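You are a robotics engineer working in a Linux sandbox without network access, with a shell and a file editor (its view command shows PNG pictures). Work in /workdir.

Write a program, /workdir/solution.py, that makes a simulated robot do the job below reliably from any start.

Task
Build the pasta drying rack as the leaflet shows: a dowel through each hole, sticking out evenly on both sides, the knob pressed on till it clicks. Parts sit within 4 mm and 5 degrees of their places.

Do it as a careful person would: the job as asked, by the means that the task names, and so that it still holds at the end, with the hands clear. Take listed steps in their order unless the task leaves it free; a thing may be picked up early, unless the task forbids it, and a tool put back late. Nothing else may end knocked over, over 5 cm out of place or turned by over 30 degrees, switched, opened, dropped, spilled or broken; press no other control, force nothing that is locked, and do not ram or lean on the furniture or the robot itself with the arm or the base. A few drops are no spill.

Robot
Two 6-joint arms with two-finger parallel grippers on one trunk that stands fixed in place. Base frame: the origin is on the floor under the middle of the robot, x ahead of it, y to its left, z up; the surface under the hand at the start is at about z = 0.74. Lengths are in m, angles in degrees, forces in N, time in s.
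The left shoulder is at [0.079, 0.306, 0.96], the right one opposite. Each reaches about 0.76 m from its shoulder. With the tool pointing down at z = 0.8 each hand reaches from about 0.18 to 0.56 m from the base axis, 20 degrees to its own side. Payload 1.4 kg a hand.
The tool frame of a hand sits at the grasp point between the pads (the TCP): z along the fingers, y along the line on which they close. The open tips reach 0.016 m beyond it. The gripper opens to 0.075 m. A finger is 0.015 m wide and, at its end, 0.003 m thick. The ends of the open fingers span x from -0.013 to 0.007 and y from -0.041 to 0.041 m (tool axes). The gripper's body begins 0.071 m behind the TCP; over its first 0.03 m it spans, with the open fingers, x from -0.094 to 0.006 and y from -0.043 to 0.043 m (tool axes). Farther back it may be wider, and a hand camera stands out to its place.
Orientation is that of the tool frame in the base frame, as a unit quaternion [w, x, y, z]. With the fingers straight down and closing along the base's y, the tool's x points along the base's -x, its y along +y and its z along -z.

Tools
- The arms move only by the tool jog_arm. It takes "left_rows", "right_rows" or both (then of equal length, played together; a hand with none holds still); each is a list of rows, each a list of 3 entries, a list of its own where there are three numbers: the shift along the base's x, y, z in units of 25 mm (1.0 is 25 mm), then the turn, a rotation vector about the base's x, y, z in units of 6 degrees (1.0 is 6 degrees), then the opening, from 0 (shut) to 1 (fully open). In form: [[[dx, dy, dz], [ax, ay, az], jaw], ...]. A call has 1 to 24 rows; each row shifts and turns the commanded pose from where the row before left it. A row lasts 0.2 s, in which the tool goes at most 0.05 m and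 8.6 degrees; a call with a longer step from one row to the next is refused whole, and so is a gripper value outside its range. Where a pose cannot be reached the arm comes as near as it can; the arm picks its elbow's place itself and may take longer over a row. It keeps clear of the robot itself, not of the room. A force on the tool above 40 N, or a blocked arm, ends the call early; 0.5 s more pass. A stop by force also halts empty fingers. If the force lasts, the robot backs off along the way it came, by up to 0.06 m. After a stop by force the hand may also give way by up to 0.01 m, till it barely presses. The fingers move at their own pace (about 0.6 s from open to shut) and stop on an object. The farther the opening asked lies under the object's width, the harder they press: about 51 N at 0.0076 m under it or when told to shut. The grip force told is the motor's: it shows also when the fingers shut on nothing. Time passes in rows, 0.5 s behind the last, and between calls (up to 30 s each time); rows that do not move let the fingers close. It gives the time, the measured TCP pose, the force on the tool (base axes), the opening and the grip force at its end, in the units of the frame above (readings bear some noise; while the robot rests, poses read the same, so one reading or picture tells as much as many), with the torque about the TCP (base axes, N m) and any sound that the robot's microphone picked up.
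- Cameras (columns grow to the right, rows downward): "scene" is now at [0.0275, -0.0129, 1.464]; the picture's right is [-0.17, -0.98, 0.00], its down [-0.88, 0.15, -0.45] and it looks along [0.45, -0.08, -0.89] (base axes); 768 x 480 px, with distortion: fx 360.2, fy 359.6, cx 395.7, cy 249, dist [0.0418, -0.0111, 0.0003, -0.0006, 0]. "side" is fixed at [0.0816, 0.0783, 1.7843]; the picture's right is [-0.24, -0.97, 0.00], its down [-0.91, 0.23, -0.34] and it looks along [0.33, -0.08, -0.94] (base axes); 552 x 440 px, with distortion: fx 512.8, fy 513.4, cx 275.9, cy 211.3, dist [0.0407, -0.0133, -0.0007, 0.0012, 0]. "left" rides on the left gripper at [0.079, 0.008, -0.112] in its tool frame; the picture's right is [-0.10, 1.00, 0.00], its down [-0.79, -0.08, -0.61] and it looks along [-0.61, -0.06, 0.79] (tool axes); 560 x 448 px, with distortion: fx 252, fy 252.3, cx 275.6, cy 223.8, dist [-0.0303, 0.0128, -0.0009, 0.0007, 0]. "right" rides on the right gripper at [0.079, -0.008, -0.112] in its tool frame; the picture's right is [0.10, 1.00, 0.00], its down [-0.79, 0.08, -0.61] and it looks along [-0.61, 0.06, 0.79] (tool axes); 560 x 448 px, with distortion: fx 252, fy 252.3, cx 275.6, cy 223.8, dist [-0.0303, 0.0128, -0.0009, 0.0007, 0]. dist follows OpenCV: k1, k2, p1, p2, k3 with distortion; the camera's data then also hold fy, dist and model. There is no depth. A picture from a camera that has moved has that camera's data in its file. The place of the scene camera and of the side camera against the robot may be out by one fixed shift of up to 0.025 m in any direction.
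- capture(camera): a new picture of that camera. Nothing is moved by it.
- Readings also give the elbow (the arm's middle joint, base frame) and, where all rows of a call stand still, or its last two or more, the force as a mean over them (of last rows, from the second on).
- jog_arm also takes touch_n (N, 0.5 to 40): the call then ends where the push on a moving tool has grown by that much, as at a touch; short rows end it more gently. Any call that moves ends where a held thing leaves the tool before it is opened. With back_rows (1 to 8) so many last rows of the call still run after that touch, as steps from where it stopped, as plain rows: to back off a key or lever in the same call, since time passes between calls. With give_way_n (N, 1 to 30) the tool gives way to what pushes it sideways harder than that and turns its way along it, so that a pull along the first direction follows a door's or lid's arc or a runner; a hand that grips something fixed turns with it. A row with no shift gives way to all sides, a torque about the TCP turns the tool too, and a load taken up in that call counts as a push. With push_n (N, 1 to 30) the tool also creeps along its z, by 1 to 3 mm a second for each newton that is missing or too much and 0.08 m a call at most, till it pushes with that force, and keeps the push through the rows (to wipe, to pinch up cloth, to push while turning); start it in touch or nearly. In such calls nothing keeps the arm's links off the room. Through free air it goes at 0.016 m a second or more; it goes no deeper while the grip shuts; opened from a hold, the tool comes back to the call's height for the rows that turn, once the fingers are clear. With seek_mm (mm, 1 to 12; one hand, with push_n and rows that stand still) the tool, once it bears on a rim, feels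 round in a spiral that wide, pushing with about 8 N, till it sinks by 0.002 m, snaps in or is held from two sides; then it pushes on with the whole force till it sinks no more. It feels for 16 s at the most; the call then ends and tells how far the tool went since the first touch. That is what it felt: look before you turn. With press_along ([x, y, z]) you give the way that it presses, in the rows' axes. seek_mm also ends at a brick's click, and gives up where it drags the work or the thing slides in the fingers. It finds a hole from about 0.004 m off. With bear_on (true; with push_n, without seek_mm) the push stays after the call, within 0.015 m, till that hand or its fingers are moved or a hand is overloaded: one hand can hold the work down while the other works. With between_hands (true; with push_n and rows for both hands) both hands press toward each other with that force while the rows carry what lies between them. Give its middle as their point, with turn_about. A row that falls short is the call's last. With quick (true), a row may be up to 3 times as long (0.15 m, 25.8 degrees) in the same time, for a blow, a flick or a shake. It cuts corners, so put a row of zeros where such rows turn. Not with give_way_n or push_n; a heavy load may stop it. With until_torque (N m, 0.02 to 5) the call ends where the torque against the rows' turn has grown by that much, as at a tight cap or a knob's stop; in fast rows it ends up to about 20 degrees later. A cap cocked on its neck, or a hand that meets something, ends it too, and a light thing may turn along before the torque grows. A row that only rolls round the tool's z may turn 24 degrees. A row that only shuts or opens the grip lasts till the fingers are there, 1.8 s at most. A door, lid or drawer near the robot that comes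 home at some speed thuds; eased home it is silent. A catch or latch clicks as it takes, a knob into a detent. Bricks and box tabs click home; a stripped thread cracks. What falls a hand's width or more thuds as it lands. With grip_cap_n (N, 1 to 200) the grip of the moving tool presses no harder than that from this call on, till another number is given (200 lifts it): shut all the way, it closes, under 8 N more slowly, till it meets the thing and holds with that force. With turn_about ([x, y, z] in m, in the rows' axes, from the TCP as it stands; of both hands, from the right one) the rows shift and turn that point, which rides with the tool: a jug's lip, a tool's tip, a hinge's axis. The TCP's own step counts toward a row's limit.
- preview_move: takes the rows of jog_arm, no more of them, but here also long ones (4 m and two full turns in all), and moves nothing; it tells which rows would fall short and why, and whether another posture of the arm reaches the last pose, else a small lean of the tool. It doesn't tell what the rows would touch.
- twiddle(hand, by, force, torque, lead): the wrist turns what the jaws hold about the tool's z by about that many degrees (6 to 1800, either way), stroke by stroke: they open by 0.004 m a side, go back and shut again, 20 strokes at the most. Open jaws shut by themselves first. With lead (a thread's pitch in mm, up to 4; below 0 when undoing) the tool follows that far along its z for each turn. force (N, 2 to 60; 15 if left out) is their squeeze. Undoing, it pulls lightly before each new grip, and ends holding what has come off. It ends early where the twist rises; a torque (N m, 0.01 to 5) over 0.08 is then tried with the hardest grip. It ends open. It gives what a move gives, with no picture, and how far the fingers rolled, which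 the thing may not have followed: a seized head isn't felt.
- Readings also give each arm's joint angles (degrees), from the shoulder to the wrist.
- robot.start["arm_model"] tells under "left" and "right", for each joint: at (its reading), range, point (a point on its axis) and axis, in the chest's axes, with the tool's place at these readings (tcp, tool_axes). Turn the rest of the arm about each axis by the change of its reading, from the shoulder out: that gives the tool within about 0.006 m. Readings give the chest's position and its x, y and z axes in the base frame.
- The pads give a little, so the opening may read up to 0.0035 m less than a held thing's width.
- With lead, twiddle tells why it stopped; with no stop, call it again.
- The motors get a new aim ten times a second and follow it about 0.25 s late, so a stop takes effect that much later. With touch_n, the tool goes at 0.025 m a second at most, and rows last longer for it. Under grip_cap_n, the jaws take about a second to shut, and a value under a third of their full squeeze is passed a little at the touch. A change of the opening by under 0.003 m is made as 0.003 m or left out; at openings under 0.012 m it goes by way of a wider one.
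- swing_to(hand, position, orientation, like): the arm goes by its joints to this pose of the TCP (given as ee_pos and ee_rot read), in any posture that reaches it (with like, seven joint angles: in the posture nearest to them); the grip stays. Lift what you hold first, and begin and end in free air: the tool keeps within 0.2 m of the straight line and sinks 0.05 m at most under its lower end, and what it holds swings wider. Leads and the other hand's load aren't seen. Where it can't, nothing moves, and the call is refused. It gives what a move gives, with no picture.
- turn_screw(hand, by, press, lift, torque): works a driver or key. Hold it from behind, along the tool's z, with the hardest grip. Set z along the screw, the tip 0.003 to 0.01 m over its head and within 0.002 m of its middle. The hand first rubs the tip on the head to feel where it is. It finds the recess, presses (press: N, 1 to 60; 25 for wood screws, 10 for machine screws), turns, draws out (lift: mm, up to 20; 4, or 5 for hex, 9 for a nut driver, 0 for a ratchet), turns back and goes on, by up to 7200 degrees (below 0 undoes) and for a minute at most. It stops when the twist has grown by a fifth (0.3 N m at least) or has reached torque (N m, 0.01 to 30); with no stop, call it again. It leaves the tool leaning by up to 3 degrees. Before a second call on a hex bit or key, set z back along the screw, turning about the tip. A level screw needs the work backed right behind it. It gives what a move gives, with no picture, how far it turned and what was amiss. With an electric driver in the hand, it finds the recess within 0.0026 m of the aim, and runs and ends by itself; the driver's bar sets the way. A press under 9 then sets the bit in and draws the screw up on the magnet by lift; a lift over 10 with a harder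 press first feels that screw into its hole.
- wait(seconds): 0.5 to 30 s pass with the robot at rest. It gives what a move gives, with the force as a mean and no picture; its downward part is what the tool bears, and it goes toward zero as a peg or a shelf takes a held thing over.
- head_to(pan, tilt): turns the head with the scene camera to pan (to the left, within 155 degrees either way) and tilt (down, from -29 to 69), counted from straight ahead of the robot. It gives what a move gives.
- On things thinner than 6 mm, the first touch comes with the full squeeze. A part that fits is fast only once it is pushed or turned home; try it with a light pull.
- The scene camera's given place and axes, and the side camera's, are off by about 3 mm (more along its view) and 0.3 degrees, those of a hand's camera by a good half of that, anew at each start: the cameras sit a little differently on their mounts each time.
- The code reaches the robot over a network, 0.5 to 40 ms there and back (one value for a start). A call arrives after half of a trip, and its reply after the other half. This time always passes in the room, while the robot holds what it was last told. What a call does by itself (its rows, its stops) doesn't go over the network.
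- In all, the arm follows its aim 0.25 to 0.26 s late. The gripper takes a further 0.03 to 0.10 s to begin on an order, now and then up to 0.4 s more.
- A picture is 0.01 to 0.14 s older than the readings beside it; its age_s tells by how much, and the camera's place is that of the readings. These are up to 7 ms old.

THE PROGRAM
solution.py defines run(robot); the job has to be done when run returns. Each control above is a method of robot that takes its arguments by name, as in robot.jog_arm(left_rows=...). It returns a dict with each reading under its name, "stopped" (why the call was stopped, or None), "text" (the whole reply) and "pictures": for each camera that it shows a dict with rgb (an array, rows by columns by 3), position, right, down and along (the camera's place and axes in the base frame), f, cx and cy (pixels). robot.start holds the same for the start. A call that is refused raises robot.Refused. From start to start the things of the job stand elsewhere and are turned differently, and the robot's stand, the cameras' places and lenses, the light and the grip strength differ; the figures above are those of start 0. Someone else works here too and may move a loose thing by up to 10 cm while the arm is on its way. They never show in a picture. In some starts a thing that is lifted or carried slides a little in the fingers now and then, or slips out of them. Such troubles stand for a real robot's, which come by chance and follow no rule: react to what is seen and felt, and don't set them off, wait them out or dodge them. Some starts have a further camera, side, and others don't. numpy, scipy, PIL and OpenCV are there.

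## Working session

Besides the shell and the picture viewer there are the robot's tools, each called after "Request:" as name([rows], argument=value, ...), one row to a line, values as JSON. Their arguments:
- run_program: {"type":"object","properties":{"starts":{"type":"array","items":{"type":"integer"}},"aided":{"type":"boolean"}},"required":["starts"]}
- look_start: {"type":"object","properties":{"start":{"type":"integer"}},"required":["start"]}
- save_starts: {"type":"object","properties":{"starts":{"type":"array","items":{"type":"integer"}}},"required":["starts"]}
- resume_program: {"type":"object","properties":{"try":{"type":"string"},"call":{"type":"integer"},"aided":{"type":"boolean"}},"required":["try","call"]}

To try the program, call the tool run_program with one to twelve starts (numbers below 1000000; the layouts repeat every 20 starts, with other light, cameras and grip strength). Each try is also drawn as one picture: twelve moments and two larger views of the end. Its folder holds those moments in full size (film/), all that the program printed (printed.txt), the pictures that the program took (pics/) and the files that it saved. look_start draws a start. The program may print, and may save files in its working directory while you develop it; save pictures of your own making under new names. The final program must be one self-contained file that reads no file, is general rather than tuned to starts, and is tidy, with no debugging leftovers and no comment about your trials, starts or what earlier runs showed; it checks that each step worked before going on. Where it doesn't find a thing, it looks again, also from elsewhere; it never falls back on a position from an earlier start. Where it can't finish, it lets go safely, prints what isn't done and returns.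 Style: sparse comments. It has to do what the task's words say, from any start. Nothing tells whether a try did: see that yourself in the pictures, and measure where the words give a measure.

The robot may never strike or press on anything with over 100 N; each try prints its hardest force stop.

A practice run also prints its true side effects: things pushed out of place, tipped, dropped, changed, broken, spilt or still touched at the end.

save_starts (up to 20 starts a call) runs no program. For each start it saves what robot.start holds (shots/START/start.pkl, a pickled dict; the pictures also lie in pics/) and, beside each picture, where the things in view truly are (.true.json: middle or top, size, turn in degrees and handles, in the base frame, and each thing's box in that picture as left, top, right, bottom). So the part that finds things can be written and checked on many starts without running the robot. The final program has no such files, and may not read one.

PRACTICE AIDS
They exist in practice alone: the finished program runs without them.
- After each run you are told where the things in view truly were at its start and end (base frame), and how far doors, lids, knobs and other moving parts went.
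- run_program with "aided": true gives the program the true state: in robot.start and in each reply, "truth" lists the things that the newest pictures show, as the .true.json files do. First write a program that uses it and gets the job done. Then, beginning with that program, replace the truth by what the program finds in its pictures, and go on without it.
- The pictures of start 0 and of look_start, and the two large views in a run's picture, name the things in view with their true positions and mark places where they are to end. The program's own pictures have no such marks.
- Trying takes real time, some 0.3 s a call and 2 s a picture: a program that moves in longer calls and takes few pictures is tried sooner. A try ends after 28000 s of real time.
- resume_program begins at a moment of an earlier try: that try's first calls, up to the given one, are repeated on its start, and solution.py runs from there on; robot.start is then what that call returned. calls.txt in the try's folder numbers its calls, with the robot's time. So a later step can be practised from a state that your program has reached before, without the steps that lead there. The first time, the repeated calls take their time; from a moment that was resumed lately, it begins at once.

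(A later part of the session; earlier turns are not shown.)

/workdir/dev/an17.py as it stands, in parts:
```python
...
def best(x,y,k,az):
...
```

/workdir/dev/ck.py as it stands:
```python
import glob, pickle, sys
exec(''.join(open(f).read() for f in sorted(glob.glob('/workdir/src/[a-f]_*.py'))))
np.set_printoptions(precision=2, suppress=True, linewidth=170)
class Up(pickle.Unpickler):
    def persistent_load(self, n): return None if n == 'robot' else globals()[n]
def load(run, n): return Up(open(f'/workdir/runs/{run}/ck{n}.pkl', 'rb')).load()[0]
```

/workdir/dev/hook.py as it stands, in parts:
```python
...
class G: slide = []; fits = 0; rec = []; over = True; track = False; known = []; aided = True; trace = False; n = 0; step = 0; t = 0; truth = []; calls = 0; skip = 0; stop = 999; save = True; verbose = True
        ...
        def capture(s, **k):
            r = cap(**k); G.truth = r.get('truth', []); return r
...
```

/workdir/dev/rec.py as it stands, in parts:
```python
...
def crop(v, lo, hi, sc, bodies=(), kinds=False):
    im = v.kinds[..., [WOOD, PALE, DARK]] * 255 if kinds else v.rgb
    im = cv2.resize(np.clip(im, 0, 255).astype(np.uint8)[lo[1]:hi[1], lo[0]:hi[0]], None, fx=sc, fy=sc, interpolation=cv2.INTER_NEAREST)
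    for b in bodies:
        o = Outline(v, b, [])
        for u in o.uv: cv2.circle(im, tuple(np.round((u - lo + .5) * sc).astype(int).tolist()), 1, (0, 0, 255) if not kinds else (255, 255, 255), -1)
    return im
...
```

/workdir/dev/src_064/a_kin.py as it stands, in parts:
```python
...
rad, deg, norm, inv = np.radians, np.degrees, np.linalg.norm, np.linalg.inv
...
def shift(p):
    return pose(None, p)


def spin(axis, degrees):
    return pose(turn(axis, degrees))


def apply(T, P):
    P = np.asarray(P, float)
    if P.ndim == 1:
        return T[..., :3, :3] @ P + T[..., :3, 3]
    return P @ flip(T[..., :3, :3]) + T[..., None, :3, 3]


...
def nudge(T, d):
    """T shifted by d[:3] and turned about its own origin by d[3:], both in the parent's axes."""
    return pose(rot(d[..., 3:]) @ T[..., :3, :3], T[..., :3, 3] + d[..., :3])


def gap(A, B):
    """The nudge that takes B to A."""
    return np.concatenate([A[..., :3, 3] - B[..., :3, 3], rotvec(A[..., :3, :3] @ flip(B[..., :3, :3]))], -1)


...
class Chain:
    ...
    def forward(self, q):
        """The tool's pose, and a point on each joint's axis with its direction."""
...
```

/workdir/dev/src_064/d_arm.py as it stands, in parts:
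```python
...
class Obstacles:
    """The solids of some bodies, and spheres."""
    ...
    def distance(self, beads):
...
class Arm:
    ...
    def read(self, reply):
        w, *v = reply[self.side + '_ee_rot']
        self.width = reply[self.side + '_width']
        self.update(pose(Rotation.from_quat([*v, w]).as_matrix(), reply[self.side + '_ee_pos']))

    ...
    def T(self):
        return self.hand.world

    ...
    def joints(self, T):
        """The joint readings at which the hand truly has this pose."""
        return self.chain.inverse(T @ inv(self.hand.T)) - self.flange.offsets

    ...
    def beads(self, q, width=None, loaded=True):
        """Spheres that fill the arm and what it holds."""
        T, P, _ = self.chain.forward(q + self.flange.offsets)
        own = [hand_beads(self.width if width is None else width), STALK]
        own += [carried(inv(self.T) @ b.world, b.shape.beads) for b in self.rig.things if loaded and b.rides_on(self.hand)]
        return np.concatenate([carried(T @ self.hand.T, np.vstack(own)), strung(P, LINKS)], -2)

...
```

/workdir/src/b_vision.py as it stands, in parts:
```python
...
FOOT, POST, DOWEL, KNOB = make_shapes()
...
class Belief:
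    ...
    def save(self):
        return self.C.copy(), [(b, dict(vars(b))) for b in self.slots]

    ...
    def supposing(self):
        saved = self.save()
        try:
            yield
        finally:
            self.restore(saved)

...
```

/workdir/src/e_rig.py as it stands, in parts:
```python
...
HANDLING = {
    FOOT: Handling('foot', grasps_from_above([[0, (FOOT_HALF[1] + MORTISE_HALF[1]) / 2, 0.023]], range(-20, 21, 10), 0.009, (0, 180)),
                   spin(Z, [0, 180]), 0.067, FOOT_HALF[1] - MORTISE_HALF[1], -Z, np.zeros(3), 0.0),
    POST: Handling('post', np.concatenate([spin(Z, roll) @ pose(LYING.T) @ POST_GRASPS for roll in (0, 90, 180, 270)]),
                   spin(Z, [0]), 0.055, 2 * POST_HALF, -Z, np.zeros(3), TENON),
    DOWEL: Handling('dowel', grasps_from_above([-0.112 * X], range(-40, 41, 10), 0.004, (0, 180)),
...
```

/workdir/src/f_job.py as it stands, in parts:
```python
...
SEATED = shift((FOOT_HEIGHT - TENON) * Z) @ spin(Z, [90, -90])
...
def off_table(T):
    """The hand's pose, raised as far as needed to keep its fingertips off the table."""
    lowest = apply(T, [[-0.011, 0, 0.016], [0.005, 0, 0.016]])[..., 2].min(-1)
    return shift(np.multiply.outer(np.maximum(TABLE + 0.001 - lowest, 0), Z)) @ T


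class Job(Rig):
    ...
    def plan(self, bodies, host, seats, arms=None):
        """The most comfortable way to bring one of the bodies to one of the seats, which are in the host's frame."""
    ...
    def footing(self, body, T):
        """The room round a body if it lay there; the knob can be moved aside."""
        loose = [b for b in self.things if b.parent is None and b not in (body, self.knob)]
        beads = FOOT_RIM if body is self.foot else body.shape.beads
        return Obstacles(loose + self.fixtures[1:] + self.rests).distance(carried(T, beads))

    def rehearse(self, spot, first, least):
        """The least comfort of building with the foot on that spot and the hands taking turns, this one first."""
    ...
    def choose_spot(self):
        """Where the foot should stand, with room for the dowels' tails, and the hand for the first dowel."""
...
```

```bash
cd /workdir; cat > dev/an56.py <<'EOF'
exec(open('/workdir/dev/ck.py').read())
import os, re
for d in sorted(glob.glob('/workdir/runs/05[479]_*') + glob.glob('/workdir/runs/06[456]_*')):
    run = os.path.basename(d)
    try: job = load(run, 4)
    except Exception as e: print(run, 'x', e); continue
    rec = pickle.load(open(d + '/rec.pkl', 'rb')) if os.path.exists(d + '/rec.pkl') else None
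    truth = [o for r in rec[:10] for v in r['views'] for o in v[6] if o['name'] == 'rack foot'][0]
    e = (apply(job.foot.world, .015 * Z) - truth['centre']) * 1e3
    import json
    j = json.load(open(d + '/pics/000_scene.json'))
    print(run, 'foot err', e.round(0), 'yaw %.1f' % ((deg(np.arctan2(*job.foot.T[1::-1, 0])) - truth['yaw'] + 90) % 180 - 90), 'eye shift', ((job.scene_eye.place - j['position']) * 1e3).round(0), *[deg(a.flange.offsets).round(1) for a in job.arms])
EOF
python dev/an56.py 2>&1 | cut -c1-200
```

```text
054_start20 foot err [8. 1. 1.] yaw 0.4 eye shift [-0.  1. 24.] [-0.5 -0.1  0.3 -1.2 -0.2  0.1] [-0.4 -0.8  0.3 -2.1 -1.5  0.3]
054_start21 foot err [  9. -13.   1.] yaw -1.4 eye shift [35.  7. 32.] [ 0.9  0.1 -0.  -4.2 -2.4  1.8] [-1.1  0.7 -0.8  0.8  2.6 -3.2]
054_start22 foot err [-8. -4.  1.] yaw 0.4 eye shift [ 6. 13. 28.] [-0.5  0.9  0.1  2.3 -1.7 -5.1] [-0.6  0.2  0.1  2.2  0.3 -1.2]
054_start24 foot err [16.  5.  0.] yaw 1.8 eye shift [30.  6. 33.] [-3.   0.6 -0.6 -0.  -1.9  4.8] [ 1.4 -1.2  1.1 -6.  -0.2 -3. ]
054_start29 foot err [ 2. 11.  0.] yaw 0.6 eye shift [-11.   5.  10.] [-1.6 -0.2  0.8  1.5 -0.9 -1.2] [ 0.9 -0.2  0.8 -2.3 -0.4  4.1]
054_start32 foot err [6. 4. 1.] yaw 0.4 eye shift [ 3. 11. 10.] [-1.4  0.2 -0.4  0.1 -1.   2.6] [-0.9 -0.4  0.2 -1.  -3.2 -1.6]
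054_start37 foot err [-4. -3.  0.] yaw -0.6 eye shift [ -9. -40.   3.] [ 1.2 -0.   0.6 -0.1  2.1 -0.7] [-0.1  0.2 -0.   1.8  1.1  1.1]
054_start38 foot err [2. 9. 0.] yaw 0.8 eye shift [ 15. -16.  18.] [-0.4  0.8 -0.5  1.4  2.9  0.4] [ 1.1 -0.7  0.6 -2.1  0.6  2.5]
054_start39 foot err [-4.  2.  1.] yaw -0.9 eye shift [17.  7. 20.] [ 1.6 -0.2  0.6 -1.6  2.5 -3.1] [-1.5  0.5  0.4  1.6 -0.9  3.9]
057_start11 foot err [0. 5. 0.] yaw 0.8 eye shift [-1. 22. 25.] [-1.3  0.7  0.4  1.9  0.5 -1.7] [ 0.1 -0.6  0.7 -1.  -1.   4.3]
057_start13 foot err [-4.  7.  1.] yaw 0.9 eye shift [ 3. -0. 23.] [-0.1  0.2 -0.4  2.6  2.1 -2.4] [ 1.3 -0.2  0.2 -0.7  0.4 -4.1]
057_start15 foot err [ 6. -3.  1.] yaw -0.8 eye shift [18. -5. 17.] [ 0.8  0.2 -0.4 -1.9  0.5 -0.2] [-0.5  0.1  0.  -0.8  0.1 -2.9]
057_start22 foot err [-8. -3.  1.] yaw 0.4 eye shift [ 6. 14. 28.] [-0.5  0.9  0.1  2.3 -1.7 -5.2] [-0.6  0.2  0.1  2.2  0.3 -1.2]
057_start23 foot err [-7. -4.  1.] yaw -1.2 eye shift [ -6. -22.  28.] [ 1.   0.   0.5 -0.1  0.4  1.5] [-0.5  0.3  0.3  1.9  1.3  1.2]
057_start25 foot err [-5.  7.  0.] yaw 1.0 eye shift [10. -5. 24.] [-2.6  0.3  0.7  4.9 -0.4 -0. ] [ 0.7 -0.1  1.  -0.3 -1.   1.9]
057_start26 foot err [-3.  2.  1.] yaw -0.1 eye shift [-7.  9. 28.] [-0.9  0.4  0.3  1.9 -0.5  0.3] [ 0.6 -0.4  0.5 -0.   0.2  0.6]
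057_start27 foot err [1. 2. 1.] yaw 0.7 eye shift [17. -3. 17.] [-0.4  0.5  0.1  0.7  1.1  0.6] [ 0.8 -0.1  0.5 -1.7 -0.  -3.2]
057_start28 foot err [-2.  2.  1.] yaw 0.9 eye shift [-12. -24.  21.] [-0.4  0.2  0.1  1.4  0.9  0.4] [ 0.3 -0.3  0.4  0.4  0.1  1.6]
059_start10 foot err [12. 15.  0.] yaw 0.3 eye shift [19. 15.  8.] [-0.7  0.1 -0.5  0.5  3.8 -3.4] [ 1.1 -0.1  0.1 -3.6 -1.   6.1]
059_start11 foot err [0. 5. 0.] yaw 0.8 eye shift [-1. 23. 25.] [-1.3  0.7  0.5  1.9  0.5 -1.7] [ 0.1 -0.6  0.7 -1.  -1.   4.3]
059_start14 foot err [-2. -3.  1.] yaw -0.5 eye shift [ 7. 18. 21.] [ 0.8  0.1  0.  -0.4  0.3 -0.6] [-0.8  0.7 -0.4  1.8  1.   0.3]
059_start15 foot err [ 6. -3.  1.] yaw -0.8 eye shift [19. -4. 18.] [ 0.8  0.1 -0.3 -1.9  0.5 -0.2] [-0.5  0.1 -0.1 -0.7  0.1 -2.8]
059_start16 foot err [-12.  -4.   1.] yaw 0.1 eye shift [15. -9. 31.] [-0.3 -0.3  0.6  2.8 -1.5  2.2] [-0.5  0.1  0.7  2.4 -0.6 -6.7]
059_start23 foot err [-7. -5.  1.] yaw -1.2 eye shift [ -6. -22.  29.] [ 1.   0.1  0.4 -0.1  0.4  1.4] [-0.6  0.3  0.4  1.9  1.3  1.1]
059_start25 foot err [-5.  9.  1.] yaw 1.1 eye shift [ 9. -6. 25.] [-2.6  0.3  0.8  4.9 -0.1  0. ] [ 0.9 -0.   0.9 -0.3 -1.   2. ]
059_start26 foot err [-3.  2.  1.] yaw -0.1 eye shift [-7.  9. 28.] [-0.9  0.4  0.2  1.9 -0.5  0.3] [ 0.6 -0.4  0.5 -0.   0.2  0.6]
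059_start27 foot err [0. 2. 0.] yaw 0.8 eye shift [16. -3. 17.] [-0.3  0.6  0.2  0.4  1.   0.8] [ 0.8 -0.2  0.7 -1.7 -0.1 -3.2]
059_start28 foot err [-2.  3.  1.] yaw 0.9 eye shift [-13. -23.  20.] [-0.5  0.1  0.2  1.3  0.8  0.3] [ 0.3 -0.2  0.2  0.5  0.1  1.6]
064_start70 foot err [13. 16.  0.] yaw 0.5 eye shift [23.  7. 25.] [-0.8  0.3 -0.6  0.2  3.7 -3.3] [ 1.2 -0.3 -0.  -3.3 -0.9  5.9]
064_start71 foot err [0. 5. 1.] yaw 0.7 eye shift [18. 12. 18.] [-1.2  0.6  0.1  2.3  0.6 -1.9] [-0.3 -0.7  1.  -1.2 -1.1  4. ]
064_start72 foot err [6. 4. 1.] yaw 0.6 eye shift [ 16. -20.  22.] [-1.5  0.2 -0.4  0.  -1.   2.8] [-0.7  0.3 -0.  -1.5 -3.1 -1.7]
064_start73 foot err [-4.  6.  1.] yaw 0.7 eye shift [  1. -30.  15.] [-0.   0.5  0.   1.8  2.1 -2.9] [ 1.4 -0.7  0.7 -0.9  0.4 -3.9]
064_start74 foot err [-1. -2.  1.] yaw -0.6 eye shift [21.  1. 28.] [ 0.7  0.2 -0.2 -0.2  0.5 -0.7] [-1.   0.7 -0.5  2.   1.   0.2]
064_start75 foot err [ 7. -3.  1.] yaw -0.9 eye shift [ 15. -20.   9.] [ 0.6  0.4 -0.4 -2.1  0.6 -0.3] [-0.6 -0.3 -0.1 -0.5  0.2 -2.9]
064_start76 foot err [-12.  -5.   0.] yaw -0.1 eye shift [-7. -6. 18.] [-0.4  0.5  0.1  2.7 -1.5  1.8] [-0.6 -0.1  0.6  2.6 -0.6 -6.8]
064_start77 foot err [-5. -3.  1.] yaw -0.7 eye shift [ 9. -8. 28.] [ 1.1  0.2  0.3 -0.   2.  -0.9] [-0.3  0.2  0.   1.8  1.   0.8]
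064_start78 foot err [1. 9. 1.] yaw 0.9 eye shift [12.  4. 30.] [-0.3  0.5 -0.4  1.7  2.9  0.4] [ 1.1 -0.9  0.5 -1.7  0.4  2.3]
064_start79 foot err [-5.  1.  1.] yaw -1.0 eye shift [ 1.  1. 26.] [ 1.7 -0.   0.5 -1.6  2.5 -3.3] [-1.4  0.2  0.4  1.8 -0.8  4. ]
065_start100 foot err [10.  3.  1.] yaw 0.6 eye shift [15. -4. 29.] [-0.8 -0.1  0.3 -1.  -0.1  0. ] [-0.4 -0.2 -0.  -2.2 -1.6 -0. ]
066_start102 foot err [-9. -4.  1.] yaw 0.4 eye shift [18. 28. 24.] [-0.3  0.4  0.3  2.4 -1.6 -5. ] [-0.7  0.1  0.6  1.8  0.4 -1.3]
066_start105 foot err [-6. 10.  1.] yaw 1.0 eye shift [20. 16. 28.] [-2.7 -0.2  0.7  5.4 -0.3 -0.4] [ 0.8 -0.4  0.6  0.3 -1.   2.2]
066_start108 foot err [-2.  2.  1.] yaw 0.9 eye shift [ -8. -18.  25.] [-0.3  0.2  0.   1.5  0.9  0.4] [ 0.2 -0.4  0.4  0.4  0.1  1.9]
066_start109 foot err [ 3. 13.  0.] yaw 0.5 eye shift [  9. -31.  14.] [-1.7 -0.4  0.8  1.6 -0.9 -1.1] [ 0.9 -0.4  0.8 -2.1 -0.4  4.3]
066_start110 foot err [12. 15.  0.] yaw 0.6 eye shift [10. 25. 11.] [-0.7  0.3 -0.6  0.2  3.9 -3.2] [ 1.1 -0.2 -0.3 -3.1 -0.9  5.9]
066_start111 foot err [1. 6. 1.] yaw 0.9 eye shift [ 5.  5. 27.] [-1.3  0.7  0.   2.3  0.4 -1.9] [-0.  -0.4  0.6 -1.1 -1.   4.2]
066_start113 foot err [-3.  5.  1.] yaw 0.7 eye shift [ -1. -12.  13.] [-0.1  1.  -0.9  2.2  2.1 -2.7] [ 1.2 -0.1  0.2 -1.   0.4 -3.9]
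066_start114 foot err [-0. -2.  1.] yaw -0.5 eye shift [ 6.  7. 27.] [ 0.5  0.3 -0.1 -0.4  0.5 -0.8] [-0.8  0.9 -0.7  1.8  1.   0.1]
066_start117 foot err [-5. -3.  1.] yaw -0.7 eye shift [ -2. -16.  16.] [ 1.2 -0.2  0.6  0.2  2.1 -1. ] [-0.2  0.1  0.   1.9  1.1  1. ]
066_start118 foot err [2. 8. 1.] yaw 1.1 eye shift [-15. -13.   7.] [-0.3  0.6 -0.2  1.4  2.9  0.7] [ 1.2 -0.5  0.4 -2.   0.6  2.3]
```

```bash
cd /workdir; cat > /tmp/a.py <<'EOF'
exec(open('/workdir/dev/ck.py').read())
job = load('066_start105', 6)
for f in job.fixtures[3:4]: print(f.T.round(3), f.shape.solids)
print(job.area)
rec = pickle.load(open('/workdir/runs/066_start105/rec.pkl', 'rb'))
for r in rec:
    if r['views'][0][2] in (0, 9, 32, 34): print(r['views'][0][2], [o for o in r['views'][0][6] if o['name'] == 'leaflet'])
r = [r for r in rec if r['views'][0][2] == 32][0]
job.post.T = r['things']['p'][0]
arm = job.arms[0]
for g in (21, 22, 23):
    T = off_table(job.post.T @ HANDLING[POST].grasps[g])
    q = arm.joints(T); B = arm.beads(q, 0.055)
    d = Obstacles(job.fixtures[3:4]).distance(B[:, None]); k = np.argsort(d)[:3]
    print(g, deg(q).round(0), T[:3, 3].round(3), T[:3, 2].round(2), [(int(i - len(B)), B[i].round(3).tolist(), round(1e3 * float(d[i]))) for i in k])
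    print(arm.chain.forward(q + arm.flange.offsets)[1].round(3))
EOF
python /tmp/a.py; grep -n "" runs/066_start105/calls.txt | sed -n 120,135p | cut -c1-200; ls runs/066_start105/film
```

```text
[[ 0.87 -0.07  0.48  0.48]
 [ 0.06  1.    0.03 -0.1 ]
 [-0.48  0.    0.88  0.74]
 [ 0.    0.    0.    1.  ]] [(array([ 0. , -0.5, -0.1]), array([0.1 , 0.9 , 0.31]), 0.0)]
(array([ 0.12, -0.43]), array([0.46, 0.23]))
0 []
9 []
32 [{'name': 'leaflet', 'centre': [0.583, -0.102, 0.873], 'size': [0.42, 0.193, 0.265], 'yaw': -88.0, 'tilt': 0, 'foot_top_z': [0.74, 1.005]}]
34 [{'name': 'leaflet', 'centre': [0.589, -0.102, 0.873], 'size': [0.42, 0.193, 0.265], 'yaw': -89.0, 'tilt': 0, 'foot_top_z': [0.74, 1.005]}]
21 [35. 71. 53. 70. 74. 36.] [0.35 0.03 0.76] [-0.42 -0.06 -0.9 ] [(-7, [0.495, 0.02, 0.878, 0.042], 7), (-22, [0.457, -0.002, 0.789, 0.02], 20), (-30, [0.449, 0.077, 0.788, 0.02], 22)]
[[0.06 0.3  0.92]
 [0.08 0.29 0.96]
 [0.29 0.15 1.05]
 [0.48 0.03 0.96]
 [0.49 0.02 0.88]
 [0.45 0.04 0.86]]
22 [36. 65. 62. 63. 77. 38.] [0.35 0.03 0.76] [-0.34 -0.05 -0.94] [(-7, [0.483, 0.018, 0.89, 0.042], 23), (-22, [0.454, -0.002, 0.797, 0.02], 27), (-30, [0.446, 0.077, 0.796, 0.02], 28)]
[[0.06 0.3  0.92]
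 [0.08 0.29 0.96]
 [0.28 0.16 1.07]
 [0.47 0.03 0.97]
 [0.48 0.02 0.89]
 [0.44 0.04 0.87]]
23 [37. 60. 69. 56. 80. 40.] [0.35 0.03 0.76] [-0.26 -0.04 -0.96] [(-22, [0.45, -0.002, 0.805, 0.02], 34), (-30, [0.442, 0.076, 0.804, 0.02], 36), (-7, [0.471, 0.016, 0.9, 0.042], 39)]
[[0.06 0.3  0.92]
 [0.08 0.29 0.96]
 [0.26 0.16 1.09]
 [0.45 0.03 0.98]
 [0.47 0.02 0.9 ]
 [0.43 0.04 0.87]]
120:120 211.6 s capture
121:121 218.9 s preview_move
122:122 224.2 s jog_arm
123:123 225.2 s jog_arm
124:124 225.2 s capture
125:125 226.8 s jog_arm
126:126 226.8 s capture
127:127 228.0 s jog_arm
128:128 229.0 s jog_arm
129:129 230.5 s jog_arm
130:130 232.6 s wait
131:131 232.6 s preview_move
132:132 238.0 s jog_arm
133:133 238.7 s jog_arm
134:134 238.8 s capture
135:135 245.8 s preview_move
00_0s.png
01_36s.png
02_66s.png
03_105s.png
04_129s.png
05_149s.png
06_174s.png
07_211s.png
08_239s.png
09_308s.png
10_357s.png
11_400s.png
```

```bash
cd /workdir; cat > solution.py <<'EOF'
def run(robot):
    print(robot.start['text'])
    robot.capture(camera='scene')
    robot.capture(camera='right')
    try: robot.capture(camera='side')
    except Exception as e: print(e)
EOF
```

```text
(no output)
```

Request:
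resume_program(try="066_start105", call=127, aided=true)

```text
start 105: the program ran to its end; ended at 228 s after 3 calls; force stops 0; side effects: none; picture: runs/067_start105/film.png
truly, at the start (base frame, m): rack foot middle [0.368, -0.112, 0.755], turned -90.0 degrees; rack post middle [0.298, 0.03, 0.754], turned -91.0 degrees; long dowel middle [0.269, 0.208, 0.757], turned 5.0 degrees; long dowel middle [0.272, 0.168, 0.757], turned 5.0 degrees; long dowel middle [0.319, -0.316, 0.757], turned -1.0 degrees; long dowel middle [0.319, -0.356, 0.757], turned -1.0 degrees; long dowel middle [0.276, 0.128, 0.757], turned 5.0 degrees; long dowel middle [0.28, 0.089, 0.757], turned 5.0 degrees; long dowel middle [0.318, -0.396, 0.757], turned -1.0 degrees; long dowel middle [0.317, -0.435, 0.757], turned -1.0 degrees; red knob middle [0.269, -0.143, 0.756], turned 103.0 degrees; dowel rest middle [0.274, 0.148, 0.748], turned -85.0 degrees; dowel rest middle [0.318, -0.375, 0.748], turned -91.0 degrees; leaflet middle [0.581, -0.101, 0.873], turned -87.0 degrees; long peppermint stick middle [0.415, 0.296, 0.758], turned -90.0 degrees; short peppermint stick middle [0.27, 0.412, 0.769], turned -90.0 degrees
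truly, at the end (base frame, m): rack foot middle [0.298, -0.119, 0.755], turned -136.0 degrees; rack post middle [0.343, 0.017, 0.754], turned -86.0 degrees; long dowel middle [0.269, 0.208, 0.757], turned 5.0 degrees; long dowel middle [0.272, 0.168, 0.757], turned 5.0 degrees; long dowel middle [0.319, -0.316, 0.757], turned -1.0 degrees; long dowel middle [0.319, -0.356, 0.757], turned -1.0 degrees; long dowel middle [0.276, 0.128, 0.757], turned 5.0 degrees; long dowel middle [0.28, 0.089, 0.757], turned 5.0 degrees; long dowel middle [0.318, -0.396, 0.757], turned -1.0 degrees; long dowel middle [0.317, -0.435, 0.757], turned -1.0 degrees; red knob middle [0.269, -0.257, 0.756], turned -122.0 degrees; dowel rest middle [0.274, 0.148, 0.748], turned -85.0 degrees; leaflet middle [0.589, -0.102, 0.873], turned -89.0 degrees; dowel rest middle [0.318, -0.375, 0.748], turned -91.0 degrees; long peppermint stick middle [0.415, 0.296, 0.758], turned -90.0 degrees; gingerbread roof middle [0.415, 0.381, 0.755], turned -90.0 degrees
time: 228.0
left_ee_pos: [0.3595, 0.0, 0.7698]
left_ee_rot: [-0.175, -0.022, 0.984, -0.039]
left_wrist_force: [7.7, -5.6, -2.7]
left_torque: [0.01, 0.04, -0.02]
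left_width: 0.0549
left_finger_force: 0.1
left_joint angles: [35.6, 68.6, 0.0, 52.4, 72.9, 74.5, 36.3]
left_elbow: [0.2761, 0.1451, 1.0559]
right_ee_pos: [0.2174, -0.4892, 0.9731]
right_ee_rot: [0.118, 0.419, 0.899, -0.059]
right_wrist_force: [0.2, 0.4, -0.7]
right_torque: [-0.01, 0.02, -0.01]
right_width: 0.0674
right_finger_force: 0.1
right_joint angles: [-49.9, -10.0, 0.0, 114.5, 60.4, 90.4, 0.0]
right_elbow: [0.0431, -0.28, 1.22]
left joints allow a turn about the tool's z of: [160.0, -80.0]
the left forearm leant on something, up to 21 N
chest position: [-0.0002, -0.0001, 0.9601]
chest axes: [[1.0, 0.0, 0.0], [0.0, 1.0, 0.0], [0.0, 0.0, 1.0]]
head pan, tilt: [-5.0, 58.1]
stops so far: 1
stopped in row 3 (left hand): the arm was blocked; the commanded pose is now the measured one
```

```bash
cd /workdir; ls runs/067_start105/pics runs/067_start105/film; python -c "
from PIL import Image
import glob
fs=sorted(glob.glob('runs/067_start105/pics/*scene.png'))[-1:]+sorted(glob.glob('runs/067_start105/film/*.png'))[-1:]
ims=[Image.open(f).convert('RGB') for f in fs]; print([i.size for i in ims])
a=ims[0].crop((180,20,560,330)).resize((950,775),Image.LANCZOS); b=ims[1]
W=Image.new('RGB',(a.width+b.width,max(a.height,b.height))); W.paste(a,(0,0)); W.paste(b,(a.width,0)); W.save('v/a.png')"
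```

```text
runs/067_start105/film:
00_0s.png
01_31s.png
02_51s.png
03_66s.png
04_88s.png
05_105s.png
06_127s.png
07_141s.png
08_166s.png
09_186s.png
10_224s.png
11_228s.png

runs/067_start105/pics:
154_scene.json
154_scene.png
155_right.json
155_right.png
156_side.json
156_side.png
[(768, 480), (640, 400)]
```

View /workdir/v/a.png

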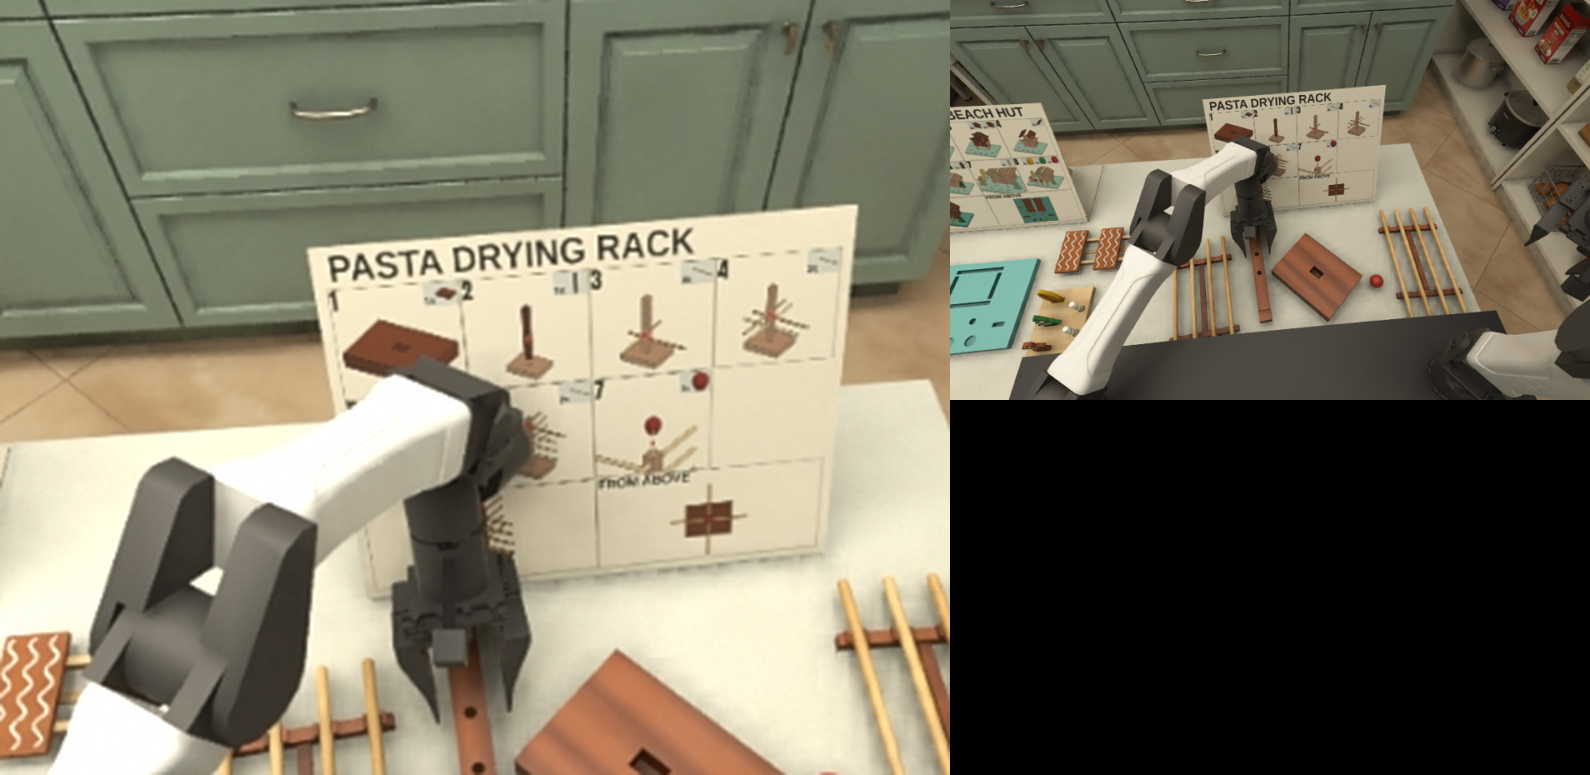

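```bash
cd /workdir; grep -H "leant" runs/*/log.txt runs/*/printed.txt 2>/dev/null | cut -c6-200; grep -H "TRUTH moved leaflet" runs/*/log.txt | cut -c6-160; cat > dev/an57.py <<'EOF'
exec(open('/workdir/dev/ck.py').read())
import os
for d in sorted(glob.glob('/workdir/runs/05[479]_*') + glob.glob('/workdir/runs/06[46]_*')):
    run = os.path.basename(d); job = load(run, 4)
    rec = pickle.load(open(d + '/rec.pkl', 'rb')); leaf = Obstacles(job.fixtures[3:4]); best = {}
    for r in rec:
        for arm in job.arms:
            q = arm.joints(r['hands'][arm.side]); B = arm.beads(q, 0.055, False)
            dd = leaf.distance(B[:, None])
            for name, v in (('wrist', dd[-7:-5].min()), ('hand', dd[:-7].min())):
                if v < best.get(name, (9,))[0]: best[name] = (v, r['step'], r['where'][0])
    print(run, *['%s %.0f step %d %s |' % (k, 1e3 * v[0], v[1], v[2]) for k, v in best.items()])
EOF
python dev/an57.py
```

```text
066_start105/log.txt: 228.0    !! ['the left forearm leant on something, up to 21 N', 'stopped in row 3 (left hand): the arm was blocked; the commanded pose is now the measured one']
066_start105/log.txt: 327.9    !! ['the left forearm leant on something, up to 17 N', 'stopped in row 4 (left hand): the arm was blocked; the commanded pose is now the measured one']
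067_start105/printed.txt:the left forearm leant on something, up to 21 N
033_start4/log.txt: 739.0    TRUTH moved leaflet [ 583. -133.  873.] -92.0 -> [ 592. -135.  873.] -94.0 @ pic 169
033_start4/log.txt: 758.4    TRUTH moved leaflet [ 592. -135.  873.] -94.0 -> [ 600. -136.  873.] -96.0 @ pic 172
033_start6/log.txt:1108.2    TRUTH moved leaflet [ 624. -123.  873.] -89.0 -> [ 633. -122.  873.] -90.0 @ pic 281
033_start6/log.txt:1137.4    TRUTH moved leaflet [ 633. -122.  873.] -90.0 -> [ 662. -130.  873.] -96.0 @ pic 287
033_start6/log.txt:1254.8    TRUTH moved leaflet [ 662. -130.  873.] -96.0 -> [ 680. -138.  873.] -100.0 @ pic 307
037_start29/log.txt: 293.3    TRUTH moved leaflet [776.  32. 873.] -90.0 -> [781.  33. 873.] -90.0 @ pic 82
037_start29/log.txt: 305.8    TRUTH moved leaflet [781.  33. 873.] -90.0 -> [786.  34. 873.] -89.0 @ pic 86
037_start29/log.txt: 324.2    TRUTH moved leaflet [786.  34. 873.] -89.0 -> [790.  34. 873.] -89.0 @ pic 92
037_start29/log.txt: 332.2    TRUTH moved leaflet [790.  34. 873.] -89.0 -> [806.  37. 873.] -89.0 @ pic 95
037_start29/log.txt: 349.8    TRUTH moved leaflet [806.  37. 873.] -89.0 -> [810.  38. 873.] -89.0 @ pic 101
037_start29/log.txt: 414.0    TRUTH moved leaflet [810.  38. 873.] -89.0 -> [821.  39. 873.] -89.0 @ pic 111
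037_start29/log.txt: 426.1    TRUTH moved leaflet [821.  39. 873.] -89.0 -> [824.  40. 873.] -89.0 @ pic 115
037_start29/log.txt:1292.9    TRUTH moved leaflet [824.  40. 873.] -89.0 -> [828.  40. 873.] -88.0 @ pic 316
037_start32/log.txt: 453.0    TRUTH moved leaflet [694.  40. 873.] -90.0 -> [698.  40. 873.] -91.0 @ pic 110
037_start32/log.txt: 469.8    TRUTH moved leaflet [698.  40. 873.] -91.0 -> [703.  40. 873.] -92.0 @ pic 116
037_start32/log.txt: 529.4    TRUTH moved leaflet [703.  40. 873.] -92.0 -> [707.  40. 873.] -93.0 @ pic 126
037_start32/log.txt: 591.0    TRUTH moved leaflet [707.  40. 873.] -93.0 -> [710.  39. 873.] -94.0 @ pic 146
037_start32/log.txt: 606.0    TRUTH moved leaflet [710.  39. 873.] -94.0 -> [719.  38. 873.] -96.0 @ pic 151
037_start33/log.txt: 152.5    TRUTH moved leaflet [681.  53. 873.] -91.0 -> [693.  56. 873.] -90.0 @ pic 19
038_start32/log.txt: 315.7    TRUTH moved leaflet [694.  40. 873.] -90.0 -> [700.  41. 873.] -91.0 @ pic 71
038_start32/log.txt: 326.8    TRUTH moved leaflet [700.  41. 873.] -91.0 -> [707.  41. 873.] -92.0 @ pic 75
038_start32/log.txt: 337.7    TRUTH moved leaflet [707.  41. 873.] -92.0 -> [713.  41. 873.] -92.0 @ pic 79
047_start29/log.txt: 289.3    TRUTH moved leaflet [776.  32. 873.] -90.0 -> [785.  34. 873.] -90.0 @ pic 61
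047_start29/log.txt: 304.5    TRUTH moved leaflet [785.  34. 873.] -90.0 -> [792.  35. 873.] -90.0 @ pic 63
047_start29/log.txt: 320.2    TRUTH moved leaflet [792.  35. 873.] -90.0 -> [801.  36. 873.] -90.0 @ pic 65
047_start29/log.txt: 335.5    TRUTH moved leaflet [801.  36. 873.] -90.0 -> [809.  37. 873.] -91.0 @ pic 67
053_start29/log.txt: 295.5    TRUTH moved leaflet [776.  32. 873.] -90.0 -> [780.  32. 873.] -90.0 @ pic 63
057_start13/log.txt: 132.1    TRUTH moved leaflet [681.  53. 873.] -91.0 -> [693.  56. 873.] -90.0 @ pic 16
064_start74/log.txt: 184.2    TRUTH moved leaflet [594. -60. 873.] -90.0 -> [600. -60. 873.] -89.0 @ pic 28
066_start105/log.txt: 251.9    TRUTH moved leaflet [ 581. -101.  873.] -87.0 -> [ 589. -102.  873.] -89.0 @ pic 34
066_start105/log.txt: 352.1    TRUTH moved leaflet [ 589. -102.  873.] -89.0 -> [ 593. -103.  873.] -89.0 @ pic 57
054_start20 wrist 80 step 14 grasp | hand 18 step 8 enter |
054_start21 wrist 59 step 9 grasp | hand 36 step 9 line_up |
054_start22 wrist 21 step 13 <lambda> | hand 13 step 13 <lambda> |
054_start24 wrist 45 step 11 <lambda> | hand 19 step 8 enter |
054_start29 wrist 173 step 7 line_up | hand 105 step 7 set_post |
054_start32 wrist 81 step 8 grasp | hand 33 step 14 line_up |
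054_start37 wrist 137 step 7 grasp | hand 126 step 7 grasp |
054_start38 wrist 136 step 7 <lambda> | hand 109 step 7 line_up |
054_start39 wrist 38 step 14 <lambda> | hand 14 step 14 <lambda> |
057_start11 wrist 98 step 7 line_up | hand 96 step 7 line_up |
057_start13 wrist 116 step 7 line_up | hand 42 step 7 line_up |
057_start15 wrist 109 step 7 line_up | hand 69 step 7 line_up |
057_start22 wrist 63 step 6 put_down | hand 44 step 6 put_down |
057_start23 wrist 100 step 7 grasp | hand 90 step 7 grasp |
057_start25 wrist 33 step 7 fetch | hand 43 step 7 fetch |
057_start26 wrist 92 step 3 logged | hand 56 step 6 put_down |
057_start27 wrist 48 step 7 fetch | hand 65 step 7 fetch |
057_start28 wrist 97 step 7 grasp | hand 97 step 7 grasp |
059_start10 wrist 106 step 9 grasp | hand 32 step 8 line_up |
059_start11 wrist 70 step 13 fetch | hand 23 step 13 fetch |
059_start14 wrist 43 step 11 fetch | hand 15 step 11 fetch |
059_start15 wrist 83 step 8 grasp | hand 23 step 8 line_up |
059_start16 wrist 35 step 14 fetch | hand 12 step 8 line_up |
059_start23 wrist 44 step 11 grasp | hand 30 step 9 fetch |
059_start25 wrist 34 step 12 fetch | hand 14 step 9 fetch |
059_start26 wrist 74 step 8 grasp | hand 22 step 8 line_up |
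059_start27 wrist 46 step 7 fetch | hand 22 step 9 line_up |
059_start28 wrist 73 step 9 grasp | hand 22 step 8 line_up |
064_start70 wrist 182 step 5 grasp | hand 150 step 5 grasp |
064_start71 wrist 57 step 8 grasp | hand 25 step 8 enter |
064_start72 wrist 120 step 7 fetch | hand 92 step 7 line_up |
064_start73 wrist 50 step 9 enter | hand 14 step 15 grasp |
064_start74 wrist 37 step 7 grasp | hand 46 step 7 set_post |
064_start75 wrist 53 step 8 grasp | hand 20 step 8 grasp |
064_start76 wrist 80 step 7 grasp | hand 61 step 7 grasp |
064_start77 wrist 137 step 7 grasp | hand 121 step 6 put_down |
064_start78 wrist 100 step 7 line_up | hand 60 step 7 line_up |
064_start79 wrist 35 step 8 knob_lie | hand 36 step 8 knob_lie |
066_start102 wrist 80 step 7 grasp | hand 38 step 6 inspect |
066_start105 wrist 21 step 7 grasp | hand 35 step 7 grasp |
066_start108 wrist 101 step 7 fetch | hand 100 step 7 fetch |
066_start109 wrist 172 step 3 logged | hand 81 step 7 line_up |
066_start110 wrist 159 step 6 grasp | hand 55 step 6 grasp |
066_start111 wrist 108 step 7 line_up | hand 106 step 7 line_up |
066_start113 wrist 103 step 3 logged | hand 88 step 3 logged |
066_start114 wrist 65 step 7 fetch | hand 79 step 7 fetch |
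066_start117 wrist 133 step 7 grasp | hand 114 step 6 put_down |
066_start118 wrist 127 step 7 line_up | hand 95 step 7 line_up |
```

```bash
cd /workdir; cat > dev/an58.py <<'EOF'
exec(open('/workdir/dev/ck.py').read())
import os
for d in sorted(glob.glob('/workdir/runs/05[49]_*')):
    run = os.path.basename(d); job = load(run, 4)
    names = dict(f=job.foot, p=job.post, k=job.knob, **{f'd{i}': b for i, b in enumerate(job.dowels)})
    rec = pickle.load(open(d + '/rec.pkl', 'rb')); best = {}
    for r in rec:
        for n, (T, who) in r['things'].items(): names[n].parent, names[n].T = None, T
        for arm in job.arms:
            q = arm.joints(r['hands'][arm.side]); B = arm.beads(q, 0.055, False)[-7:-6]
            for name, obs in (('things', [names[n] for n, (T, who) in r['things'].items() if who != arm.side]), ('fix', job.fixtures)):
                v = Obstacles(obs).distance(B)
                if v < best.get(name, (9,))[0]: best[name] = (v, r['step'], r['where'][0])
    print(run, *['%s %.0f step %d %s |' % (k, 1e3 * v[0], v[1], v[2]) for k, v in best.items()])
EOF
python dev/an58.py; sed -n '/STEP 6/,/STEP 7/p' runs/057_start13/log.txt | cut -c1-150; sed -n '/STEP 7/,/STEP 8/p' runs/064_start74/log.txt | cut -c1-150
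```

```text
 100.5 STEP 6 place_foot
 100.5  pick f right grasp 4 comfort 20 [452.15  -4.35 740.68]
 112.0    ERR 10 f [7. 4. 1.]
 113.5    ERR 11 f [7. 4. 1.]
 121.7    ERR 12 13 f [7. 4. 2.]
 121.7  held width 0.0556
 121.7  put f [486.92 -23.18 740.  ]
 124.9    ERR 14 15 f [3. 8. 1.]
 132.1    TRUTH moved rack foot [456. -11. 755.] -90.0 -> [491. -30. 755.] -136.0 @ pic 16
 132.1    TRUTH moved leaflet [681.  53. 873.] -91.0 -> [693.  56. 873.] -90.0 @ pic 16
 132.1    ERR 16 f [ 3. 10.  0.]
 132.1  put off [-0.4  2.3  0.2  0.   0.  -0.1]
 132.1 checkpoint 6 call 70 cpu 31
 132.1 STEP 7 set_post
 123.9 STEP 7 set_post
 123.9  pick p left grasp 21 comfort 18 [151.8   66.73 754.44]
 139.6  held width 0.0277
 139.6  enter p left comfort 16 way [-0. -0. -1.]
 142.8 INJECT slip p [ 332.96 -125.92  825.53]
 145.5 TROUBLE the post slipped out of the left hand @ ['set_post:1784', 'enter:1666', 'go:1049', 'play:940', 'feel:1185']
 154.9    TRUTH moved rack post [293.  68. 754.] -90.0 -> [ 335. -206.  754.] -179.0 @ pic 21
 154.9   find 21 missing []
 154.9  pick p right grasp 105 comfort 6 [ 190.16 -209.33  754.03]
 164.6    ERR 22 p [ 3.  0. -8.]
 167.0    ERR 23 p [ 3.  0. -8.]
 173.2    ERR 24 25 p [ 2. -2. -6.]
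 173.2  held width 0.0278
 173.2  enter p right comfort 6 way [-0.  0. -1.]
 184.2    TRUTH moved leaflet [594. -60. 873.] -90.0 -> [600. -60. 873.] -89.0 @ pic 28
 199.2  entered [ 0.1  0.2  4.6 -0.  -0.6 -0.5]
 204.9 checkpoint 7 call 122 cpu 43
 204.9 STEP 8 thread 0 0.005Traceback (most recent call last):
    m, n = a.shape[-2:]
    ^^^^
ValueError: not enough values to unpack (expected 2, got 1)

During handling of the above exception, another exception occurred:

Traceback (most recent call last):
  File "/workdir/dev/an58.py", line 12, in <module>
    v = Obstacles(obs).distance(B)
        ~~~~~~~~~^^^^^
  File "<string>", line 800, in __init__
numpy.linalg.LinAlgError: 1-dimensional array given. Array must be at least two-dimensional
```

```bash
cd /workdir; sed -i 's/                v = Obstacles(obs).distance(B)/                v = Obstacles(obs).distance(B) if obs else 9/' dev/an58.py; python dev/an58.py
```

```text
054_start20 fix 65 step 16 grasp | things 62 step 17 grasp |
054_start21 fix 17 step 18 grasp | things 16 step 8 <lambda> |
054_start22 fix 21 step 13 <lambda> | things 79 step 16 <lambda> |
054_start24 fix 45 step 11 <lambda> | things 24 step 8 grasp |
054_start29 fix 100 step 10 measure | things 29 step 17 grasp |
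054_start32 fix 81 step 8 grasp | things 88 step 9 <lambda> |
054_start37 fix 70 step 12 measure | things 63 step 17 <lambda> |
054_start38 fix 71 step 13 measure | things 23 step 16 <lambda> |
054_start39 fix 29 step 18 measure | things 84 step 17 grasp |
059_start10 fix 79 step 16 measure | things 73 step 17 grasp |
059_start11 fix 44 step 18 measure | things 90 step 17 grasp |
059_start14 fix 43 step 11 fetch | things 62 step 17 grasp |
059_start15 fix 46 step 16 measure | things 42 step 8 put_down |
059_start16 fix 35 step 14 fetch | things 28 step 8 grasp |
059_start23 fix 15 step 16 grasp | things 29 step 18 centre |
059_start25 fix 34 step 12 fetch | things 62 step 8 centre |
059_start26 fix 39 step 16 measure | things 29 step 16 centre |
059_start27 fix 46 step 7 fetch | things 63 step 17 grasp |
059_start28 fix 29 step 16 grasp | things 12 step 16 centre |
```

```bash
cd /workdir; cat > dev/an59.py <<'EOF'
exec(open('/workdir/dev/ck.py').read())
import time
for run in ('066_start113', '066_start114', '064_start70', '064_start71', '064_start74', '066_start102'):
    job = load(run, 6); job.laid_out = {}
    rec = pickle.load(open(f'/workdir/runs/{run}/rec.pkl', 'rb'))
    T0 = job.post.T
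    moved = [r['things']['p'][0] for r in rec if r['step'] == 7 and 'p' in r['things'] and r['things']['p'][1] is None and norm(gap(r['things']['p'][0], T0)) > 0.05]
    job.post.T = moved[0]; post = job.post
    print(run, 'post', post.T[:3, 3].round(3), 'axis', post.T[:3, 2].round(2), 'x', post.T[:3, 0].round(2), 'foot', job.foot.place.round(3), 'direct', round(job.plan([post], job.foot, SEATED).comfort))
    print('   home', [round(job.plan([post], None, (T0 @ spin(Z, a))[None]).comfort) for a in (0, 90, 180, 270)])
    t = time.process_time()
    mid = post.T @ shift(0.14 * Z)
    places = nudge(mid, job.rng.normal(size=(2000, 6)) * [0.1, 0.1, 0, 0, 0, 1.2]) @ shift(-0.14 * Z)
    places = places[job.footing(post, places) > 0.012]; print('   free', len(places))
    out = []
    for place in places[:60]:
        with job.belief.supposing():
            there = job.plan([post], None, place[None]).comfort
            post.T = place
            out.append((there, job.plan([post], job.foot, SEATED).comfort))
    out = np.array(out); print('   there>0', (out[:, 0] > 0).sum(), 'later>0', (out[:, 1] > 0).sum(), 'best', np.sort(out.min(1))[-4:].round(), 'cpu %.0f' % (time.process_time() - t))
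    t = time.process_time(); spot, first = job.choose_spot(); print('   spot', spot[:3, 3].round(3), round(deg(np.arctan2(*spot[1::-1, 0]))), 'comfort', round(job.rehearse(spot, first, -99)), 'cpu %.0f' % (time.process_time() - t))
EOF
timeout 570 python dev/an59.py
```

```text
066_start113 post [0.3  0.12 0.75] axis [1.   0.06 0.  ] x [ 0.06 -1.   -0.  ] foot [ 0.4  -0.03  0.74] direct -26
   home [-21, 7, -29, -29]
   free 67
   there>0 43 later>0 24 best [8. 8. 8. 8.] cpu 3
   spot [ 0.4  -0.03  0.74] 135 comfort 10 cpu 11
066_start114 post [ 0.36 -0.23  0.76] axis [0.4  0.92 0.  ] x [-0.  0.  1.] foot [ 0.3  -0.08  0.74] direct -29
   home [1, -25, -29, -29]
   free 26
   there>0 7 later>0 5 best [-7. -4. -2. -1.] cpu 1
   spot [ 0.31 -0.    0.74] 45 comfort 11 cpu 5
064_start70 post [0.28 0.   0.75] axis [0.96 0.27 0.01] x [ 0.27 -0.96 -0.  ] foot [ 0.44 -0.1   0.74] direct -14
   home [-11, 4, -1, -29]
   free 158
   there>0 37 later>0 35 best [8. 8. 8. 8.] cpu 3
   spot [ 0.4  -0.12  0.74] 135 comfort 19 cpu 8
064_start71 post [ 0.23 -0.26  0.76] axis [ 0.95 -0.31  0.  ] x [-0.31 -0.95 -0.  ] foot [ 0.36 -0.16  0.74] direct 2
   home [-29, 3, -11, -29]
   free 49
   there>0 9 later>0 10 best [6. 6. 6. 7.] cpu 2
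   spot [ 0.38 -0.15  0.74] 45 comfort 4 cpu 8
064_start74 post [ 0.19 -0.21  0.75] axis [ 1.    0.01 -0.  ] x [ 0.01 -1.   -0.01] foot [ 0.3  -0.08  0.74] direct 6
   home [-29, 6, -12, -29]
   free 33
   there>0 0 later>0 0 best [-99. -99. -99. -29.] cpu 1
   spot [ 0.33 -0.06  0.74] 45 comfort 10 cpu 7
066_start102 post [ 0.19 -0.01  0.76] axis [ 0.96 -0.26  0.  ] x [-0.  0.  1.] foot [ 0.29 -0.18  0.74] direct 3
   home [6, -16, -29, -17]
   free 76
   there>0 26 later>0 32 best [7. 7. 7. 7.] cpu 4
   spot [ 0.29 -0.18  0.74] 135 comfort 3 cpu 6
```

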